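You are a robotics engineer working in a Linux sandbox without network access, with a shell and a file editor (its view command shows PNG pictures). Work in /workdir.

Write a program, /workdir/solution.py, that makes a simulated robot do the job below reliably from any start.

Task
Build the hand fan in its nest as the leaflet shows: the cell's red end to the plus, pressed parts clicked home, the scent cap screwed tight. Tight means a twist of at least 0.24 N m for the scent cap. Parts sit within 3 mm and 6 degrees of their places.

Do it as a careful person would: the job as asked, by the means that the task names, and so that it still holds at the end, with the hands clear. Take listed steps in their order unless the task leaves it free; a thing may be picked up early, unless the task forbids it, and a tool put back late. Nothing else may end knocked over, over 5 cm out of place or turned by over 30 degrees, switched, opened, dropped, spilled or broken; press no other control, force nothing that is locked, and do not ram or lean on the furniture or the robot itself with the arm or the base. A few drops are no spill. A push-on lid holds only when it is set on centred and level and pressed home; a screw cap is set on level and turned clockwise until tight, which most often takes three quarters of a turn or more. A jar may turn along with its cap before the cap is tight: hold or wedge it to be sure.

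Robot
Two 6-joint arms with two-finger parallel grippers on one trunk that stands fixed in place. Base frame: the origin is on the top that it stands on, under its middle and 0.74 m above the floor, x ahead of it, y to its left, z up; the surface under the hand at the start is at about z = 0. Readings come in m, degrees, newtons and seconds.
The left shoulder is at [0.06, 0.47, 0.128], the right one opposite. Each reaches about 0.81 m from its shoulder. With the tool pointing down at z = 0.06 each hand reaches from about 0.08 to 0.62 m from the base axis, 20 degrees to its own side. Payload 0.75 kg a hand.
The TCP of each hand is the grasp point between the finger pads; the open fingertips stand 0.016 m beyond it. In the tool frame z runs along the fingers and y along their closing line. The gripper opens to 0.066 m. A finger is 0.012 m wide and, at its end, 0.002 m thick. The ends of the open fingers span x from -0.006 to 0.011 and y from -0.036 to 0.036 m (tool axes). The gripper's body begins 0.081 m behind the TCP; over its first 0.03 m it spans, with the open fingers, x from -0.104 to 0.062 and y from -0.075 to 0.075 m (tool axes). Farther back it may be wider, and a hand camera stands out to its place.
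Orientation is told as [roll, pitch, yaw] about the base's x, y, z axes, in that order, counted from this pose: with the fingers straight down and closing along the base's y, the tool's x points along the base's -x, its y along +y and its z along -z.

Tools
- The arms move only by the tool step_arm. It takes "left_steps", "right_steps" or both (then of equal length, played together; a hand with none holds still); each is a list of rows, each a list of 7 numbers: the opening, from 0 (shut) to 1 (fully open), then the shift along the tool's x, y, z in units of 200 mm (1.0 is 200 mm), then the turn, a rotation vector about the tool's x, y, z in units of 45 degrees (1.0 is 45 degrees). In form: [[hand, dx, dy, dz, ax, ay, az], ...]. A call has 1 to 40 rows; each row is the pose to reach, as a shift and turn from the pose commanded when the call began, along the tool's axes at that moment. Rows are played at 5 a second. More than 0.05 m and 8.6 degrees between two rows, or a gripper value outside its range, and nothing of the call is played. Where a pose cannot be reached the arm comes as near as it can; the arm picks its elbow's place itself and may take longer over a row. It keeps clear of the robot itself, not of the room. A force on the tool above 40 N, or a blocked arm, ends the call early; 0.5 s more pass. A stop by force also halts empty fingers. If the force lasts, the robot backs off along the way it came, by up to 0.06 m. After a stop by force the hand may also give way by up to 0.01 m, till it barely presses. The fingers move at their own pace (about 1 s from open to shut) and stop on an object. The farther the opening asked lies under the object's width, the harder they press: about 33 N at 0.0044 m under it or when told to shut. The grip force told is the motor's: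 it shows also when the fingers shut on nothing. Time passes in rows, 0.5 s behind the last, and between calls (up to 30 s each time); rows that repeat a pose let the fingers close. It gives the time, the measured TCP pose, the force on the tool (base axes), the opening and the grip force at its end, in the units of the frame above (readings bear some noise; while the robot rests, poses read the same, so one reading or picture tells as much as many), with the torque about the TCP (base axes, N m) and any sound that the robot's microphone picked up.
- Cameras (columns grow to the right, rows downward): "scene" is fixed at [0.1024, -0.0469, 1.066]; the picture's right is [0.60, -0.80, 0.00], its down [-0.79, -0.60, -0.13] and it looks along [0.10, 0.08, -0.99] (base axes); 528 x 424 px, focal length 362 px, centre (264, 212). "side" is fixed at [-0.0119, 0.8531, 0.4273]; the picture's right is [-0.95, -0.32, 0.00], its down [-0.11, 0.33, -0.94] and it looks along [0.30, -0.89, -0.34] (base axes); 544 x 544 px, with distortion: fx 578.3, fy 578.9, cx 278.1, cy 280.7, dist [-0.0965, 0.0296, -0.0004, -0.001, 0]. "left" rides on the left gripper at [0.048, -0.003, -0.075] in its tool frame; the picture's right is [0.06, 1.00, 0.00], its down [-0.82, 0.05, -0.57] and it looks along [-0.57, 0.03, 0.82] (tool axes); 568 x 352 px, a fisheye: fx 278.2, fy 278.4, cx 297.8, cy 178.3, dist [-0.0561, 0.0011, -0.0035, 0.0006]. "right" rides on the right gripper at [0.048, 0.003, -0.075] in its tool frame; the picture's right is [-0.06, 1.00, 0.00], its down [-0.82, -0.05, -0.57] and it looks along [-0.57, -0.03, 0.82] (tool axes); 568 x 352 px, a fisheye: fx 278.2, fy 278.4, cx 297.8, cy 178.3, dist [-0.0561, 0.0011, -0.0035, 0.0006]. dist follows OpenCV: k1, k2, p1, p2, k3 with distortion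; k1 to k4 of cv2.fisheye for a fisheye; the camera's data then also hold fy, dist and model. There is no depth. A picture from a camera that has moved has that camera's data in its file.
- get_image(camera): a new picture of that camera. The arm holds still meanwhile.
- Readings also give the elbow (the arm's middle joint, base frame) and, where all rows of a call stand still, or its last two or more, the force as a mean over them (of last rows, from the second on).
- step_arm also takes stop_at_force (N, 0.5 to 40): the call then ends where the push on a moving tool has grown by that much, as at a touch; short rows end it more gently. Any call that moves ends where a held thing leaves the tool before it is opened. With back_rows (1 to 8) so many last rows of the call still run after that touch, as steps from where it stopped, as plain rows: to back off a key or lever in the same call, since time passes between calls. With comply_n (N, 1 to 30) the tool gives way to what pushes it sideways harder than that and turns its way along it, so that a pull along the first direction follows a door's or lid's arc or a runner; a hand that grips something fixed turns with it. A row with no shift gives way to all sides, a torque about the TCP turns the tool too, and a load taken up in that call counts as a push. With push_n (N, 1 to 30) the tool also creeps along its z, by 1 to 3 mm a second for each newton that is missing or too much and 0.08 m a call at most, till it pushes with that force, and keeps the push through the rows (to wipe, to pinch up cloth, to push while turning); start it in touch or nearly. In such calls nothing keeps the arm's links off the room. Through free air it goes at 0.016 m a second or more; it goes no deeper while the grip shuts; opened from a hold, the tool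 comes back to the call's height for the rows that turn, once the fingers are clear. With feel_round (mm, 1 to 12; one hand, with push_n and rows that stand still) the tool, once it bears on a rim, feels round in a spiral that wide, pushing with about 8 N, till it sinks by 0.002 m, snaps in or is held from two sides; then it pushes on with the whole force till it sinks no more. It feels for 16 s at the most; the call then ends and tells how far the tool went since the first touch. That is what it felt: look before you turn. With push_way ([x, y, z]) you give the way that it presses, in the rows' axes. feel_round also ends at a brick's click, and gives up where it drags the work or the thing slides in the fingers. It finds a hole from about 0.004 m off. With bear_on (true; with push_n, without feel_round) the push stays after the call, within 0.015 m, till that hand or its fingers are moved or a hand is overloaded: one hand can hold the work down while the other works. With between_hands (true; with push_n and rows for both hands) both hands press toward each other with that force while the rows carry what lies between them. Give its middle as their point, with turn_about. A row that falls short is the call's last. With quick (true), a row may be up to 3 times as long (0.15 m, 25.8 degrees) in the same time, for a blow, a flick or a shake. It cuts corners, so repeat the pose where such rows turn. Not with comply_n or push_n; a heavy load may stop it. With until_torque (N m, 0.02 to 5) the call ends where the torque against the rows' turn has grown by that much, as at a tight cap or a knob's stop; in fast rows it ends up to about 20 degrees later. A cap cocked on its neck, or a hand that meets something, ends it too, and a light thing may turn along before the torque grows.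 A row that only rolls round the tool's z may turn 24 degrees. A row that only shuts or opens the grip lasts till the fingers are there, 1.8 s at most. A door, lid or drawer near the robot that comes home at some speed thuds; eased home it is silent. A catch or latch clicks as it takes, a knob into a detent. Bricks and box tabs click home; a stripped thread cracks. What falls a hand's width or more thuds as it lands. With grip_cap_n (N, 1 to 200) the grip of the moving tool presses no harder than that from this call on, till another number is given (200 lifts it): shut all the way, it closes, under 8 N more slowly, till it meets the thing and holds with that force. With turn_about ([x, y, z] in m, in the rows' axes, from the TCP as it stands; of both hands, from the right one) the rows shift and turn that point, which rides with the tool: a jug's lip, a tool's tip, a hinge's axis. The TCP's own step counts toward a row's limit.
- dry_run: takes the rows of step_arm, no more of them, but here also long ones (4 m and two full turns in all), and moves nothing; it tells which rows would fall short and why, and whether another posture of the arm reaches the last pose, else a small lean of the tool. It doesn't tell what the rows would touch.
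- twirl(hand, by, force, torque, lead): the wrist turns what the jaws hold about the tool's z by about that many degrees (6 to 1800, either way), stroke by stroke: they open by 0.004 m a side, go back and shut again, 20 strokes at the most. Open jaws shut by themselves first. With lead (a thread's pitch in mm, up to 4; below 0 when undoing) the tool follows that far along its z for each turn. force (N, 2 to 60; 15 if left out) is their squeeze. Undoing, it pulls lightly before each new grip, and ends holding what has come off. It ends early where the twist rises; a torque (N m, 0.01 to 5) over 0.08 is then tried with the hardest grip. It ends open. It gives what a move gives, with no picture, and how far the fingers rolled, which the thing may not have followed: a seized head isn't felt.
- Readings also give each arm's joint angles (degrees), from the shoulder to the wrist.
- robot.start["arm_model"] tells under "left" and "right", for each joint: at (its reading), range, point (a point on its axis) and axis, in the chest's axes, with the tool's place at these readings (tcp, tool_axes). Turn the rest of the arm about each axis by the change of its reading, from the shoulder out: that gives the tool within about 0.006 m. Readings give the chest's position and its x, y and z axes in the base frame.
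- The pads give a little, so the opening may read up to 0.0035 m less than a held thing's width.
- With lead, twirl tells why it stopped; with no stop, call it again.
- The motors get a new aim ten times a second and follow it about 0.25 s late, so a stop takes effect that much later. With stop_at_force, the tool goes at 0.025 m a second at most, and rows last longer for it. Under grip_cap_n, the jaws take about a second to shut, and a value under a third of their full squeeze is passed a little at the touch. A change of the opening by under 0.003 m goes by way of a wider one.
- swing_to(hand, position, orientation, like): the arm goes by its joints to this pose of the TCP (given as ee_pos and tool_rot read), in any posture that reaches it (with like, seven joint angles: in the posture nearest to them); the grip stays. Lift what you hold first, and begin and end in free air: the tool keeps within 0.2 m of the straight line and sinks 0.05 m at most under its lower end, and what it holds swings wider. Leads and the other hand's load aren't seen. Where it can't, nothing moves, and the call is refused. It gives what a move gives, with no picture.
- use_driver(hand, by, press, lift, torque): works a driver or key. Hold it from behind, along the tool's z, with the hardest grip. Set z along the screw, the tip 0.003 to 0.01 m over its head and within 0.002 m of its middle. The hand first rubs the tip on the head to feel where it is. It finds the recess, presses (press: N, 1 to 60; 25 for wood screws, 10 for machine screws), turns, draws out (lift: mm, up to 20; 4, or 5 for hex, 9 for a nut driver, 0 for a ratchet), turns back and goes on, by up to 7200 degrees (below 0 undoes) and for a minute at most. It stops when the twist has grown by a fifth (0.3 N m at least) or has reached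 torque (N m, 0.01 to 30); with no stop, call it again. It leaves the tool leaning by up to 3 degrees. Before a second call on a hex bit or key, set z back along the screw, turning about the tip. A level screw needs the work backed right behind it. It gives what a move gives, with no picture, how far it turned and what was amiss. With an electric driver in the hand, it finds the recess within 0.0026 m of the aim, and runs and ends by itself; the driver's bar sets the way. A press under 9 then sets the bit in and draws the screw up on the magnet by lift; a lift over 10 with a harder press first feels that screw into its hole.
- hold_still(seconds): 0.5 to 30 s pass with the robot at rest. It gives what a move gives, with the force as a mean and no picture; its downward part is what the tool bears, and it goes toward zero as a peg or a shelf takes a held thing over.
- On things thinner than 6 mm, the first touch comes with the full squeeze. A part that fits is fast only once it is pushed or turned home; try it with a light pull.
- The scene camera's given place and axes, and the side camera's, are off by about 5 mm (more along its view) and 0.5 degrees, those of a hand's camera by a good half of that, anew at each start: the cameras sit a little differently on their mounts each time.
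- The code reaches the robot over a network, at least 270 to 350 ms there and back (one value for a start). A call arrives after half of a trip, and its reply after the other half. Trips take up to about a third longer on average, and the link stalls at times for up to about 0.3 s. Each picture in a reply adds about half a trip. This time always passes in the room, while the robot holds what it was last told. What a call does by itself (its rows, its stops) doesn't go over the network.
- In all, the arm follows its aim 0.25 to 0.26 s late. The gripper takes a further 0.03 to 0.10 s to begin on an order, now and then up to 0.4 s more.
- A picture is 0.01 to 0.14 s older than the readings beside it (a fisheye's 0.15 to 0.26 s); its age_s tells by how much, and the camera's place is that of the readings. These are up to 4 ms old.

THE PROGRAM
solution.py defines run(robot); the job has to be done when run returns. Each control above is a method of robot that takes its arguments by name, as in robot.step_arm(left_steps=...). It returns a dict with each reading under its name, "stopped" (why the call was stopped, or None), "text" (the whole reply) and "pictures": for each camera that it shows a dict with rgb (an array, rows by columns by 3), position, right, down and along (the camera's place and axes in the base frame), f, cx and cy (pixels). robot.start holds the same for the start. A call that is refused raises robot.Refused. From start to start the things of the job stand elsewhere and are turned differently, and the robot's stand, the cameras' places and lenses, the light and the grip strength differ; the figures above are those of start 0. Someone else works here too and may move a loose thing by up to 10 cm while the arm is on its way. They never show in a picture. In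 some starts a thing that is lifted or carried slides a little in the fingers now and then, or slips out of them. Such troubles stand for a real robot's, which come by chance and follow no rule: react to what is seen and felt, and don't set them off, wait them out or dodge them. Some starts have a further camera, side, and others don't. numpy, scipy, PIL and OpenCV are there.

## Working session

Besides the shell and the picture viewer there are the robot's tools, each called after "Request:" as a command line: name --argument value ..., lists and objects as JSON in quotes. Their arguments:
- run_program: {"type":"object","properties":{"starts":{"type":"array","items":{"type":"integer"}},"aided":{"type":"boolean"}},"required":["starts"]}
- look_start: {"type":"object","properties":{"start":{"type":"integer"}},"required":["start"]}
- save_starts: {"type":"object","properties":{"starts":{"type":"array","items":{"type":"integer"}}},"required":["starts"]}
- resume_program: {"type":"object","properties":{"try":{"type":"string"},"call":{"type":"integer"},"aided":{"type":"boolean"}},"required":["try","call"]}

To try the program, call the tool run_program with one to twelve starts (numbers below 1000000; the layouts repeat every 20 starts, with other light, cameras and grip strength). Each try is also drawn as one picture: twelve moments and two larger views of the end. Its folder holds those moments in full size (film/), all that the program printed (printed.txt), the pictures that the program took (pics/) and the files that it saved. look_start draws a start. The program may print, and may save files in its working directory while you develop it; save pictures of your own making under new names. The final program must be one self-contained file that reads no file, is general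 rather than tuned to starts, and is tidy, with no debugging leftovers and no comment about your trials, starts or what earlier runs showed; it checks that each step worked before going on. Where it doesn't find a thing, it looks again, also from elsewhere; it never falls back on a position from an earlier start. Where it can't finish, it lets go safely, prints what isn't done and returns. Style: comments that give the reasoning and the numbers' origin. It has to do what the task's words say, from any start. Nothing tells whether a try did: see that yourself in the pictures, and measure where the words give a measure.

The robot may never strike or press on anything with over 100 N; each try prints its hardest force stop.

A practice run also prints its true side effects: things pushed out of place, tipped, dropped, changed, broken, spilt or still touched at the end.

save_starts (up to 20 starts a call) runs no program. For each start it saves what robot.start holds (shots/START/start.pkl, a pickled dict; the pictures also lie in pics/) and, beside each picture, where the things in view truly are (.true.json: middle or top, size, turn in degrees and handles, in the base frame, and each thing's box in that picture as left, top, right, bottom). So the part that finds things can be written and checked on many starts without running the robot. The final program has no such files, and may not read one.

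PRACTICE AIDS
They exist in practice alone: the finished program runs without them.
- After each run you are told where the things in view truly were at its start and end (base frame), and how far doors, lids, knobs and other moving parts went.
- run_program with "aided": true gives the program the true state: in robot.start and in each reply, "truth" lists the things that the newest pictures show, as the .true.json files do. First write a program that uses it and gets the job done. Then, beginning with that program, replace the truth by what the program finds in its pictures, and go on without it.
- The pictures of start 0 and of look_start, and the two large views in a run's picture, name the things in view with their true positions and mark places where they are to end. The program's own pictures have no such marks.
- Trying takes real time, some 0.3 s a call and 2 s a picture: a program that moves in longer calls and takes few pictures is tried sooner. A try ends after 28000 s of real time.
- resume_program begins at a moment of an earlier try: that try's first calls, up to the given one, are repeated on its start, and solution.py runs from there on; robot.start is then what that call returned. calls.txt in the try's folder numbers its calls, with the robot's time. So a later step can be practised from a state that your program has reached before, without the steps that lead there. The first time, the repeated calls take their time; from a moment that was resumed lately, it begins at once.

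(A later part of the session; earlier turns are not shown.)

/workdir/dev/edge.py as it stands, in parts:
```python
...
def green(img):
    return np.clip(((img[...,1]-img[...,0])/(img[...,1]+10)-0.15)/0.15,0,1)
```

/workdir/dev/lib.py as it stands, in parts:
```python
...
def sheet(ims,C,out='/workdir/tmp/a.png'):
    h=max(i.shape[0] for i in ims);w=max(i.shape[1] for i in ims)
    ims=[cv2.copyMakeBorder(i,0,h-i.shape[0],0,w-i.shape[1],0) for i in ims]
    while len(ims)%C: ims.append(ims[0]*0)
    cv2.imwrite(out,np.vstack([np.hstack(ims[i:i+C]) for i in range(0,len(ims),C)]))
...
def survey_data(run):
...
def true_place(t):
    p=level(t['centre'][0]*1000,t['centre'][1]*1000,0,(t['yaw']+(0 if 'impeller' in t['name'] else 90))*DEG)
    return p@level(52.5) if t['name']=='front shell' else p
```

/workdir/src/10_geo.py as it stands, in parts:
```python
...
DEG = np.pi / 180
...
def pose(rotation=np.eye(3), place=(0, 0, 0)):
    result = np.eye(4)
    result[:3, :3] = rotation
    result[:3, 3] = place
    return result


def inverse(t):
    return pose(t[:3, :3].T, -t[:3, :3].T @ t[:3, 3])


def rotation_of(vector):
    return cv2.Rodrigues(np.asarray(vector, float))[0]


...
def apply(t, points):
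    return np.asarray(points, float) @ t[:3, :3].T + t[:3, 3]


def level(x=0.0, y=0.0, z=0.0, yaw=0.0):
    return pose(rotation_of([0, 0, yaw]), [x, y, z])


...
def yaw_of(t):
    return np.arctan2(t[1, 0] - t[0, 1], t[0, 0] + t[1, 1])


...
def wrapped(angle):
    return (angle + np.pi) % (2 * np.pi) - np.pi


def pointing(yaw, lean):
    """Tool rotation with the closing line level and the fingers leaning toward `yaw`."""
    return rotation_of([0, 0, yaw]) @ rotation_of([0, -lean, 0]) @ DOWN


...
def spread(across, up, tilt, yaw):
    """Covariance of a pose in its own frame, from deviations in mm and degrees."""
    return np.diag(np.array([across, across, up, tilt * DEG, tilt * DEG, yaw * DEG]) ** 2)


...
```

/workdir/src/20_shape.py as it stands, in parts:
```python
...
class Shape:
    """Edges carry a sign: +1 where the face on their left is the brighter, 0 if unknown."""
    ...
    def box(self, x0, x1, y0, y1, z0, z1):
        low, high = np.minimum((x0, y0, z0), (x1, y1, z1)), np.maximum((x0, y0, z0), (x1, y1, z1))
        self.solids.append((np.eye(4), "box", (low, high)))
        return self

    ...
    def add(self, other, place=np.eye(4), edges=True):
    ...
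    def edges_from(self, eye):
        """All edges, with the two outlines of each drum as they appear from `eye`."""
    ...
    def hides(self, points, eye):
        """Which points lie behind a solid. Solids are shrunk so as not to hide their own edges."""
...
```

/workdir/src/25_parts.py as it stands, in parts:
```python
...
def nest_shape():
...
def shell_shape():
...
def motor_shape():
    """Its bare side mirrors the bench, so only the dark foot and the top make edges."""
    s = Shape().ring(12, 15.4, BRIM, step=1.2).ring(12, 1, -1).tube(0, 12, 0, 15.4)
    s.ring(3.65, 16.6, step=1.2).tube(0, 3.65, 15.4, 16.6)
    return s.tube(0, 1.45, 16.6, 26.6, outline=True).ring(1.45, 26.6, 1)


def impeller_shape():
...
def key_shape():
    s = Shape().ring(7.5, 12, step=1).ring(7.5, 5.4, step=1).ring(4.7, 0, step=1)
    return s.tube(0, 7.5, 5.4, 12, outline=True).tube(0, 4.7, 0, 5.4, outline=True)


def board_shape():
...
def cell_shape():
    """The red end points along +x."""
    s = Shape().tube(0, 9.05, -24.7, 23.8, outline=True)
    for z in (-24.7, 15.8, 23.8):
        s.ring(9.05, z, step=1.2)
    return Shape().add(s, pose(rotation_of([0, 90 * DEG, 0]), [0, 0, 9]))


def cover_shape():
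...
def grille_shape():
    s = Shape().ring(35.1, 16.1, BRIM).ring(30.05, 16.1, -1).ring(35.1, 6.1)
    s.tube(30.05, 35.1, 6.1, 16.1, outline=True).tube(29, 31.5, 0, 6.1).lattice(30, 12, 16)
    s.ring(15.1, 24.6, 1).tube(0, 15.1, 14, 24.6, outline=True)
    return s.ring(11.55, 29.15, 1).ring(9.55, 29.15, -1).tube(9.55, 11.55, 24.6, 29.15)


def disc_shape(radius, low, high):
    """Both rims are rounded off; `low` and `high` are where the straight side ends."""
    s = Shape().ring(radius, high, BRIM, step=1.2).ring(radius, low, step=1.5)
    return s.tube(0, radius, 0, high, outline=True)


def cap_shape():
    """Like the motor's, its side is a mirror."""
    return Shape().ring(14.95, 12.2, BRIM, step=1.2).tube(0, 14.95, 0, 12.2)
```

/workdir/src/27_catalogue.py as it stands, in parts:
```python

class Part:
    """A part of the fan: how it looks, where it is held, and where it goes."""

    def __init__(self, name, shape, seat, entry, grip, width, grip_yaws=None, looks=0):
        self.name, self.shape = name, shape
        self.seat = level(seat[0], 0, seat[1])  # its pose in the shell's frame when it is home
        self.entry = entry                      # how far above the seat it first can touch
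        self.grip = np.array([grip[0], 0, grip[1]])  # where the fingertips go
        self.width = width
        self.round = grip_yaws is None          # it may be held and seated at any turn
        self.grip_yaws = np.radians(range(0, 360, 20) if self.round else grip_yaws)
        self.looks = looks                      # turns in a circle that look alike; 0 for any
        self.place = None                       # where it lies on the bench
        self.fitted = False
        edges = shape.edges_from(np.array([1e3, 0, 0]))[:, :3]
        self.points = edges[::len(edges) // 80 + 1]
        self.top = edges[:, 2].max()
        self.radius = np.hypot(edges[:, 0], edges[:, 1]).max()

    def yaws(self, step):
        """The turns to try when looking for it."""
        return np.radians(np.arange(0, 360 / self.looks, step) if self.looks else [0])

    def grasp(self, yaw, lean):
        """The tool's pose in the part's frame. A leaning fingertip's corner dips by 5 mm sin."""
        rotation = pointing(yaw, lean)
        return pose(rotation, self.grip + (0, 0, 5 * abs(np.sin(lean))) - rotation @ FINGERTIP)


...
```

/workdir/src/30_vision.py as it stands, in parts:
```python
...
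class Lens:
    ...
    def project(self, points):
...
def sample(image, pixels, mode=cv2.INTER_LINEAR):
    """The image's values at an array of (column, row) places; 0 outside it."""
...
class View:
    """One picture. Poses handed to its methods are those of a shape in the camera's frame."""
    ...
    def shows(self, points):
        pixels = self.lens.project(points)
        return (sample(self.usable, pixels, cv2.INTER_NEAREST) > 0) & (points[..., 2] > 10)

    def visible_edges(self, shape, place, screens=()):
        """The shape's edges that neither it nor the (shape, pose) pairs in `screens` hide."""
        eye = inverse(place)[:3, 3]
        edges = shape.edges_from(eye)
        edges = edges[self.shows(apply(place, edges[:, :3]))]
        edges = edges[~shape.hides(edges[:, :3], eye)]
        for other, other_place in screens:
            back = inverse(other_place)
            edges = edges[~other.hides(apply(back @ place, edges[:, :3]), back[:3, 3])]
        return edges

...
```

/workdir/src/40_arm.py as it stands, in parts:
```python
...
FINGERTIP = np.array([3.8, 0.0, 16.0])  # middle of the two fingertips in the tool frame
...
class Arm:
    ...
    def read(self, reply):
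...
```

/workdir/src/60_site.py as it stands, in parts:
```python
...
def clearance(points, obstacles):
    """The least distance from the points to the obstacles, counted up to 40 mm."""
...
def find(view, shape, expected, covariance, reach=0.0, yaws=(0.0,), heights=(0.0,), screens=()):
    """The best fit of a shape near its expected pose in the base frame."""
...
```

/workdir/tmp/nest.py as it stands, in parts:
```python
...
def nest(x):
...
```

View /workdir/tmp/a.png

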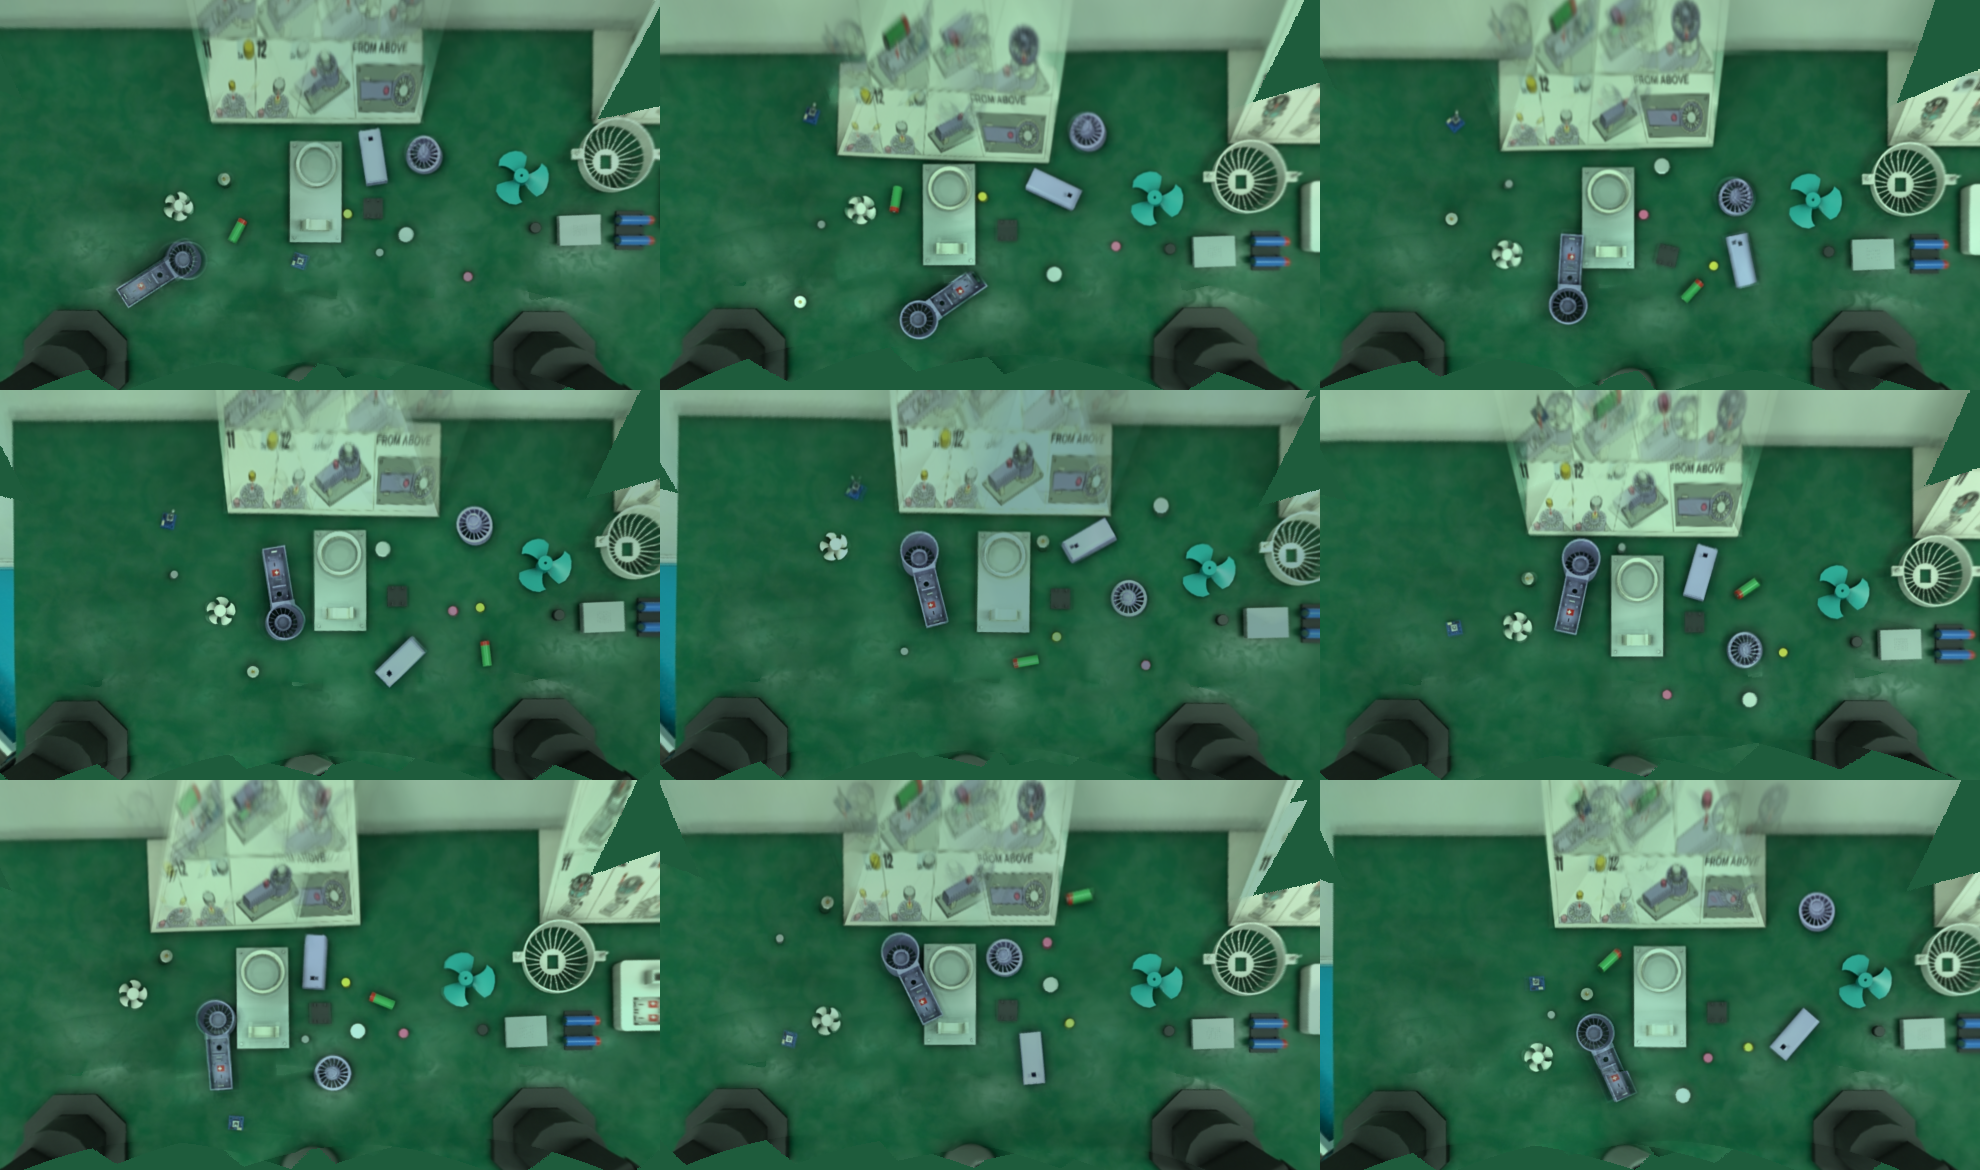

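```bash
cd /workdir; python3 - <<'EOF'
import re
s=open('src/27_catalogue.py').read()
s=s[:s.index("class Part:")]+'''def leaflet_shape():
    """A tent card, from the middle of its front foot; it leans back by 36 degrees."""
    face = pose(rotation_of([0, 36 * DEG, 0]))
    return Shape().add(Shape().box(-2, 2, -212, 212, 0, 328), face).box(100, 190, -212, 212, 0, 140)


# Tints as View.tints gives them, read off the parts in pictures under various light.
GREY, LILAC, PINK, YELLOW = (0.66, 0.25), (0.72, 0.48), (1.17, 0.49), (0.72, -0.42)
GREEN, BLUE = (0.0, -0.2), (0.35, 0.5)
REDDER, BRIGHTER, DARKER = (1, 0, 0), (0, 0, 1), (0, 0, -1)


class Part:
    """A part of the fan: how it looks, where it is held, and where it goes."""

    def __init__(self, name, shape, tint, seat, entry, grip, width, clicks=False,
                 grip_yaws=None, mark=None, looks=0):
        self.name, self.shape, self.tint = name, shape, tint
        self.seat = level(seat[0], 0, seat[1])  # its pose in the shell's frame when it is home
        self.entry = entry                      # how far above the seat it first can touch
        self.grip = np.array([grip[0], 0, grip[1]])  # where the fingertips go
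        self.width, self.clicks = width, clicks
        self.round = grip_yaws is None          # it may be held and seated at any turn
        self.grip_yaws = np.radians(range(0, 360, 20) if self.round else grip_yaws)
        self.mark = mark                        # a spot whose tint tells its ends apart
        self.looks = looks if self.round else 1  # turns in a circle that look alike; 0 for any
        self.place = None                       # where it lies, as far as that is known
        self.fitted = False
        edges = shape.edges_from(np.array([1e3, 0, 0]))[:, :3]
        self.points = edges[::len(edges) // 80 + 1]
        self.top = edges[:, 2].max()
        self.radius = np.hypot(edges[:, 0], edges[:, 1]).max()

    def yaws(self, step):
        """The turns to try when looking for it."""
        return np.radians(np.arange(0, 360 / self.looks, step) if self.looks else [0])

    def grasp(self, yaw, lean):
        """The tool's pose in the part's frame. A leaning fingertip's corner dips by 5 mm sin."""
        rotation = pointing(yaw, lean)
        return pose(rotation, self.grip + (0, 0, 5 * abs(np.sin(lean))) - rotation @ FINGERTIP)


def parts_of_the_fan():
    """In the leaflet's order."""
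    ends, sides = (0, 180), (0, 90, 180, 270)
    return [
        Part("front shell", shell_shape(), LILAC + (0.05,), (0, 0), 10, (-52, 20), 42, False, ends),
        Part("motor", motor_shape(), (0.7, 0.15, 0.55), (0, 6.4), 7, (0, 10), 24, True),
        Part("five-blade impeller", impeller_shape(), GREY + (0.75,), (0, 24.5), 10, (0, 10), 23.4,
             True, looks=5),
        Part("power key", key_shape(), GREY + (0.42,), (-56, 12), 7, (0, 9), 15),
        Part("speed board", board_shape(), BLUE + (-0.05,), (-56, 25), 6, (0, 5), 12.7, False,
             sides, ((-10.7, -7.5, 4.55), BRIGHTER)),
        Part("short cell", cell_shape(), GREEN + (0.5,), (-106, 19), 10, (0, 7), 18, True,
             ends, ((20, 0, 18), REDDER)),
        Part("handle cover", cover_shape(), LILAC + (0.6,), (-89, 24.6), 9, (0, 8), 42, True,
             ends, ((33, 0, 19.6), DARKER)),
        Part("speed wheel", disc_shape(9.05, 0.8, 10.5), PINK + (0.2,), (-56, 44.5), 7, (0, 4), 18,
             True),
        Part("back grille", grille_shape(), LILAC + (0.15,), (0, 28), 6, (0, 18), 30, True),
        Part("scent pad", disc_shape(8.5, 0.75, 9.25), YELLOW + (0.7,), (0, 52.5), 5, (0, 5.5), 17),
        Part("scent cap", cap_shape(), GREY + (0.7,), (0, 52.6), 9, (0, 5), 30),
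    ]
'''
open('src/27_catalogue.py','w').write(s)
s=open('src/30_vision.py').read()
s=s.replace('''    def visible_edges(''','''    def tints(self, points):
        """Log red over green, blue over green, and green at some points, less the mat's own.

        The green mat fills most of any picture of the bench, and so cancels cast and brightness.
        """
        logs = np.log(self.image + 12)
        tints = np.dstack([logs[..., 0] - logs[..., 1], logs[..., 2] - logs[..., 1], logs[..., 1]])
        mat = (tints[..., 0] < -0.3) & (tints[..., 1] < 0) & (self.usable > 0)
        mat = np.median(tints[mat], 0) if mat.sum() > 500 else (-0.66, -0.26, 4.7)
        return sample(tints, self.lens.project(points)) - mat

    def visible_edges(''')
open('src/30_vision.py','w').write(s)
EOF
cat > src/65_survey.py <<'EOF'


# --------------------------------------------------------------------------------------
# The survey: a map of the bench from the hand cameras, and what lies where on it.
# --------------------------------------------------------------------------------------

class Map:
    """The bench from above, 2 mm to a cell, each cell mostly from the camera nearest to it."""

    CORNER, SIZE, CELL = np.array([-20.0, -700.0]), (400, 680), 2.0

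    def __init__(self, views):
        self.views = views
        self.points = np.dstack([*(np.indices(self.SIZE) * self.CELL + self.CORNER[:, None, None]),
                                 np.full(self.SIZE, 10.0)])
        total, weights = 0, 1e-12
        for view in views:
            points = apply(inverse(view.camera), self.points)
            inward = np.minimum(cv2.distanceTransform(view.usable, cv2.DIST_L2, 3), 12)
            weight = (view.shows(points) * sample(inward, view.lens.project(points))
                      * (300 / np.linalg.norm(points, axis=2)) ** 12)
            total, weights = total + view.tints(points) * weight[..., None], weights + weight
        self.tints = total / weights[..., None]
        # The mat's sheen takes it half of the way to grey; the cell is a yellower green.
        self.taken = (self.tints[..., 0] > 0.42) | (np.abs(self.tints[..., 1] - 0.03) > 0.19)

    def likeness(self, tint):
        return np.exp(-0.5 * (((self.tints - tint) / (0.15, 0.15, 0.35)) ** 2).sum(2))

    def matches(self, shape, likeness, yaws, count):
        """The poses at which a shape best covers its own tint and has bare mat around it."""
        half = int(np.linalg.norm(np.abs(shape.bounds()).max(0)[:2]) / self.CELL) + 7
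        x, y = (np.indices((2 * half + 1,) * 2).reshape(2, -1) - half) * self.CELL
        gap = np.min([shape.distance(np.c_[x, y, 0 * x + z]) for z in (1, 5, 10, 16)], 0)
        gap = gap.reshape(2 * half + 1, -1).astype(np.float32)
        merits = []
        for yaw in yaws:
            turned = cv2.warpAffine(gap, cv2.getRotationMatrix2D((half, half), yaw / DEG, 1),
                                    gap.shape, borderValue=99)
            inside, around = turned <= 0, (turned > 4) & (turned < 11)
            merits.append(cv2.filter2D(np.float32(likeness), -1, np.float32(inside / inside.sum()))
                          - cv2.filter2D(np.float32(self.taken), -1, np.float32(around / around.sum())))
        merit, best = np.max(merits, 0), np.argmax(merits, 0)
        peaks = np.argwhere((merit >= cv2.dilate(merit, np.ones((15, 15)))) & (merit > 0.05))
        peaks = sorted(map(tuple, peaks), key=lambda cell: -merit[cell])[:count]
        return [(merit[cell], level(*self.points[cell][:2], 0, yaws[best[cell]])) for cell in peaks]

    def views_of(self, shape, place):
        """The views that show most of a shape, the nearer ones first."""
        def worth(view):
            points = apply(inverse(view.camera) @ place, shape.edges[:, :3])
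            return view.shows(points).mean() ** 2 / np.linalg.norm(points.mean(0))
        return [view for view in sorted(self.views, key=worth, reverse=True)[:2] if worth(view) > 0]


class Clutter:
    """Whatever else is on the mat, taken to be 30 mm tall. It serves as a Shape for clearance."""

    def __init__(self, bench, known):
        taken = bench.taken.copy()
        for shape, place in known:
            taken[taken] = shape.distance(apply(inverse(place), bench.points[taken])) > 13
        taken = cv2.morphologyEx(np.uint8(taken), cv2.MORPH_OPEN, np.ones((4, 4)))
        self.gap = np.minimum(cv2.distanceTransform(1 - taken, cv2.DIST_L2, 5) * Map.CELL, 99)

    def bounds(self):
        return np.r_[Map.CORNER, 0], np.r_[Map.CORNER + np.multiply(Map.SIZE, Map.CELL), 30]

    def distance(self, points):
        cells = (points[:, 1::-1] - Map.CORNER[::-1]) / Map.CELL
        return np.hypot(sample(self.gap, cells), np.maximum(points[:, 2] - 30, 0))


def turned_right(part, sightings):
    """Of the turns that give a part the same outline, the one that its mark bears out.

    `sightings` are (view, the part's pose in that view's frame).
    """
    if part.mark is None:
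        return np.eye(4)
    spot, weights = part.mark

    def evidence(yaw):
        values = [0.0]
        for view, place in sightings:
            place = place @ level(yaw=yaw)
            points = spot + np.array([(0, 0, 0), (1.5, 0, 0), (-1.5, 0, 0), (0, 1.5, 0), (0, -1.5, 0)])
            points = points[view.shows(apply(place, points))
                            & ~part.shape.hides(points + (0, 0, 0.3), inverse(place)[:3, 3])]
            values += list(view.tints(apply(place, points)) @ weights)
        return np.mean(values[1:] or values)
    return level(yaw=max(part.grip_yaws, key=evidence))


def identify(bench, part, known):
    """Where a part lies: the match on the map that its edges in the pictures bear out best."""
    best, likeness = (1.0, None), bench.likeness(part.tint)
    for merit, place in bench.matches(part.shape, likeness, part.yaws(8), 5):
        middle = apply(place, part.grip)[None]
        if merit + 1 < best[0] or clearance(middle, known) < 2:
            continue
        views = bench.views_of(part.shape, place)
        if not views:
            continue
        place = place @ turned_right(part, [(view, inverse(view.camera) @ place) for view in views])
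        yaws = np.radians([-12, -6, -3, 0, 3, 6, 12] if part.looks else [0])
        fits = [find(view, part.shape, place, spread(5, 3, 1, 5), 9, yaws) for view in views]
        view, fit = max(zip(views, fits), key=lambda pair: pair[1].support)
        log("     ", part.name, "merit %.2f" % merit, place[:2, 3], np.array([f.support for f in fits]))
        if merit + fit.support > best[0] and fit.support > 0.5:
            seen = view.camera @ fit.place
            turn = turned_right(part, [(view, fit.place) for view, fit in zip(views, fits)])
            best = merit + fit.support, level(*seen[:2, 3], 0, yaw_of(seen)) @ turn
    return best[1]
EOF
cat > tmp/det.py <<'EOF'
exec(open('/workdir/dev/lib.py').read())
L=[]
def log(*a): L.append(a)
ims=[]
for s in sys.argv[1:]:
    site,V,T=survey_data(f'0*_start{s}' if '_' not in s else s)
    t0=time.time()
    cal=[v.camera for v in V]
    for v in V: v.camera=v.raw
    b=Map(V); m=b.matches(nest_shape(),b.likeness(GREY+(0.65,)),np.radians(range(0,360,8)),3)
    print(s,'nest',[(round(float(a),2),(p[:2,3]-site.nest[:2,3]).round(),round(yaw_of(p)/DEG)) for a,p in m],'%.1f'%(time.time()-t0))
    for v,c in zip(V,cal): v.camera=c
    b=Map(V); known=[(nest_shape(),site.nest)]
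    out=[]
    for p in site.parts:
        L.clear(); pl=identify(b,p,known); tr=true_place(T[p.name])
        if pl is not None: known.append((p.shape,pl)); e=np.hypot(*(pl-tr)[:2,3]); dy=wrapped(yaw_of(pl)-yaw_of(tr))/DEG*(not p.round)
        if pl is None or e>6 or abs(dy)>8: print('  BAD',p.name,tr[:2,3],None if pl is None else (e,dy),L)
        else: out.append('%s %s/%.2f'%(p.name[-5:],L[0][2][8:],L[0][4].max())+('(%d)'%len(L) if len(L)>1 else ''))
    print('  ',' '.join(out),'%.1f'%(time.time()-t0))
    c=Clutter(b,known); ims.append(np.uint8(np.dstack([b.taken*160,(c.gap==0)*255,b.taken*160]))[::-1,::-1].copy())
sheet(ims[:6],3)
EOF
python3 tmp/det.py 20 21 22 23 24 25 26 27 28 29
```

```text
20 nest [(0.7, array([-100.,   -7.]), -176), (0.69, array([-2.,  9.]), 8), (0.69, array([-0., -9.]), 0)] 4.6
  BAD five-blade impeller [372. 265.] (np.float64(6.203135659021101), np.float64(-0.0)) [('     ', 'five-blade impeller', 'merit 0.61', array([368., 264.]), array([0.99, 1.  ]))]
   shell 50/0.92 motor 66/0.90(2) r key 83/1.00 board 51/0.77  cell 67/0.96 cover 73/0.92 wheel 66/0.99 rille 69/0.94 t pad 12/0.91 t cap 88/1.00 21.3
21 nest [(0.62, array([-30.,  -9.]), 0), (0.58, array([-128.,  -13.]), -176), (0.36, array([364., 555.]), 168)] 3.8
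  BAD speed board [556. 313.] None [('     ', 'speed board', 'merit 0.21', array([550., 318.]), array([0.68, 0.62]))]
   shell 39/0.22(2) motor 52/0.19(4) eller 62/0.99 r key 91/0.84  cell 62/0.87 cover 92/1.00 wheel 86/0.85 rille 66/0.91 t pad 49/0.90 t cap 90/1.00 17.0
22 nest [(0.55, array([-104.,  -17.]), -176), (0.54, array([-8., -5.]), 8), (0.32, array([310., 439.]), -80)] 4.7
  BAD front shell [173.63 120.66] (np.float64(8.008637336941819), np.float64(0.41472047435121956)) [('     ', 'front shell', 'merit 0.37', array([170., 126.]), array([0.86, 0.91])), ('     ', 'front shell', 'merit 0.36', array([ 384., -210.]), array([0.23, 0.14]))]
  BAD motor [349. 354.] (np.float64(7.506518611072607), np.float64(-0.0)) [('     ', 'motor', 'merit 0.78', array([344., 358.]), array([0.66, 0.66])), ('     ', 'motor', 'merit 0.63', array([448., -62.]), array([0.19, 0.19])), ('     ', 'motor', 'merit 0.47', array([ 596., -526.]), array([0.21, 0.27])), ('     ', 'motor', 'merit 0.47', array([ 422., -476.]), array([0.43, 0.35])), ('     ', 'motor', 'merit 0.46', array([ 422., -642.]), array([0.53, 0.51]))]
  BAD power key [419. 239.] (np.float64(7.676838613661241), np.float64(-0.0)) [('     ', 'power key', 'merit 0.89', array([412., 244.]), array([0.74, 0.7 ]))]
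  BAD speed board [551. 345.] None [('     ', 'speed board', 'merit 0.21', array([536., 350.]), array([0.58, 0.59]))]
  BAD short cell [ 206. -127.] (np.float64(8.037345511908402), np.float64(0.34427448088356655)) [('     ', 'short cell', 'merit 0.65', array([ 198., -122.]), array([0.96, 0.79]))]
  BAD speed wheel [358. -31.] (np.float64(7.459704180804547), np.float64(-0.0)) [('     ', 'speed wheel', 'merit 0.58', array([352., -26.]), array([0.81, 0.88]))]
  BAD back grille [ 389. -215.] (np.float64(6.478321858997222), np.float64(-0.0)) [('     ', 'back grille', 'merit 0.69', array([ 386., -210.]), array([0.92, 0.91]))]
  BAD scent pad [ 255. -170.] (np.float64(6.516277087171184), np.float64(0.0)) [('     ', 'scent pad', 'merit 0.62', array([ 250., -166.]), array([0.95, 0.87]))]
  BAD scent cap [453. -67.] (np.float64(7.486849663960256), np.float64(0.0)) [('     ', 'scent cap', 'merit 0.93', array([448., -62.]), array([1., 1.]))]
   eller 61/0.99 cover 86/0.92 22.0
23 nest [(0.83, array([  0., -13.]), 0), (0.82, array([-98.,  -9.]), 176), (0.56, array([140., 717.]), 0)] 3.9
  BAD speed board [528. 278.] None [('     ', 'speed board', 'merit 0.29', array([520., 284.]), array([0.64, 0.63]))]
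   shell 34/0.94(4) motor 70/0.83(2) eller 61/1.00 r key 90/0.91  cell 64/0.99 cover 71/0.90 wheel 79/0.87 rille 57/0.93 t pad 84/0.97 t cap 91/1.00 20.4
24 nest [(0.74, array([-3., 16.]), 0), (0.73, array([-101.,   12.]), -176), (0.55, array([115., 724.]), 0)] 3.8
  BAD front shell [445.71 108.59] (np.float64(6.526873596286297), np.float64(-0.946150258528573)) [('     ', 'front shell', 'merit 0.43', array([444., 102.]), array([0.95, 0.95]))]
  BAD motor [ 479. -137.] (np.float64(9.25170998580063), np.float64(-0.0)) [('     ', 'motor', 'merit 0.62', array([ 478., -144.]), array([0.85, 0.84])), ('     ', 'motor', 'merit 0.54', array([ 550., -382.]), array([0.26, 0.23]))]
  BAD speed board [587. 236.] None [('     ', 'speed board', 'merit 0.25', array([578., 228.]), array([0.52, 0.67]))]
  BAD handle cover [ 485. -230.] (np.float64(10.179412447652904), np.float64(-0.6135504441007782)) [('     ', 'handle cover', 'merit 0.55', array([ 478., -236.]), array([1. , 0.8]))]
  BAD speed wheel [ 238. -347.] (np.float64(8.617202710036967), np.float64(0.0)) [('     ', 'speed wheel', 'merit 0.17', array([ 232., -350.]), array([0.9, 1. ]))]
  BAD back grille [ 371. -313.] (np.float64(9.173716701994083), np.float64(0.0)) [('     ', 'back grille', 'merit 0.57', array([ 364., -318.]), array([0.89, 0.93]))]
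  BAD scent pad [ 292. -167.] None []
  BAD scent cap [ 558. -375.] (np.float64(11.725713316382436), np.float64(-0.0)) [('     ', 'scent cap', 'merit 0.83', array([ 550., -382.]), array([1., 1.]))]
   eller 60/0.98 r key 85/1.00  cell 53/0.94 17.9
25 nest [(0.79, array([-104.,   11.]), 176), (0.75, array([-6.,  7.]), 0), (0.36, array([314., 605.]), -176)] 5.2
  BAD five-blade impeller [309. 230.] (np.float64(6.798877841303535), np.float64(0.0)) [('     ', 'five-blade impeller', 'merit 0.61', array([308., 226.]), array([0.99, 0.99]))]
   shell 39/0.96 motor 64/0.88 r key 74/0.89 board 47/0.68  cell 57/0.97 cover 92/0.90 wheel 86/0.88 rille 62/0.94 t pad 80/0.95 t cap 89/1.00 20.6
26 nest [(0.76, array([ -4., -22.]), 0), (0.71, array([-102.,  -26.]), -176), (0.35, array([-130., -780.]), -176)] 5.1
  BAD front shell [308.43 178.75] (np.float64(9.932659033939649), np.float64(0.9047391899248185)) [('     ', 'front shell', 'merit 0.39', array([304., 192.]), array([0.91, 0.91])), ('     ', 'front shell', 'merit 0.31', array([198., 176.]), array([0.25, 0.32]))]
  BAD motor [434. 285.] (np.float64(9.752126102941663), np.float64(-0.0)) [('     ', 'motor', 'merit 0.74', array([428., 288.]), array([0.83, 0.82]))]
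  BAD five-blade impeller [362. 351.] (np.float64(10.853876980746456), np.float64(-0.0)) [('     ', 'five-blade impeller', 'merit 0.62', array([352., 356.]), array([0.98, 0.98]))]
  BAD power key [268.   6.] (np.float64(6.6763235689967715), np.float64(-0.0)) [('     ', 'power key', 'merit 0.86', array([262.,  10.]), array([0.77, 0.75]))]
  BAD speed board [100. 146.] (np.float64(7.434583478445993), np.float64(0.3725195372424155)) [('     ', 'speed board', 'merit 0.49', array([ 96., 150.]), array([0.73, 0.75]))]
  BAD short cell [ 342. -149.] (np.float64(7.108557436320043), np.float64(0.9455415170406063)) [('     ', 'short cell', 'merit 0.70', array([ 338., -146.]), array([0.95, 0.93]))]
  BAD handle cover [419. -16.] (np.float64(8.161184284322648), np.float64(0.7116804335968859)) [('     ', 'handle cover', 'merit 0.86', array([418., -10.]), array([0.88, 0.81]))]
  BAD scent pad [380. -77.] (np.float64(7.135682933632509), np.float64(0.0)) [('     ', 'scent pad', 'merit 0.74', array([376., -70.]), array([0.83, 0.85]))]
  BAD scent cap [283. -99.] (np.float64(6.0285312039857315), np.float64(-0.0)) [('     ', 'scent cap', 'merit 0.79', array([278., -94.]), array([1., 1.]))]
   wheel 86/0.83 rille 39/0.91 21.9
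27 nest [(0.44, array([-4.,  9.]), 0), (0.43, array([-102.,   15.]), 176), (0.38, array([362., 551.]), 160)] 4.4
  BAD front shell [423.19 138.01] None [('     ', 'front shell', 'merit 0.34', array([426., -68.]), array([0.25, 0.22])), ('     ', 'front shell', 'merit 0.23', array([438., 140.]), array([0.43, 0.4 ])), ('     ', 'front shell', 'merit 0.17', array([ 248., -126.]), array([0.09, 0.14])), ('     ', 'front shell', 'merit 0.16', array([ 200., -118.]), array([0.11, 0.09])), ('     ', 'front shell', 'merit 0.16', array([ 154., -128.]), array([0.15, 0.11]))]
   motor 67/0.19(2) eller 61/0.98 r key 92/0.83 board 45/0.76  cell 48/0.93 cover 71/0.95 wheel 80/0.98 rille 65/0.93 t pad 48/0.87 t cap 91/1.00 24.1
28 nest [(0.86, array([ 1., -7.]), 0), (0.82, array([-97.,  -9.]), -176), (0.42, array([175., 711.]), 0)] 5.2
   shell 51/0.98 motor 71/0.85 eller 60/1.00 r key 84/0.88 board 45/0.66  cell 63/0.84 cover 91/0.93 wheel 83/0.89 rille 60/0.94 t pad 79/0.85 t cap 88/1.00 20.6
29 nest [(0.67, array([156., 717.]), -176), (0.66, array([254., 719.]), 0), (0.66, array([-2.,  1.]), 0)] 4.3
   shell 28/0.91(3) motor 67/0.88 eller 57/1.00 r key 88/1.00 board 30/0.77  cell 44/0.95 cover 81/0.91 wheel 46/0.70 rille 60/0.95 t pad 54/0.83 t cap 85/1.00 23.5
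```

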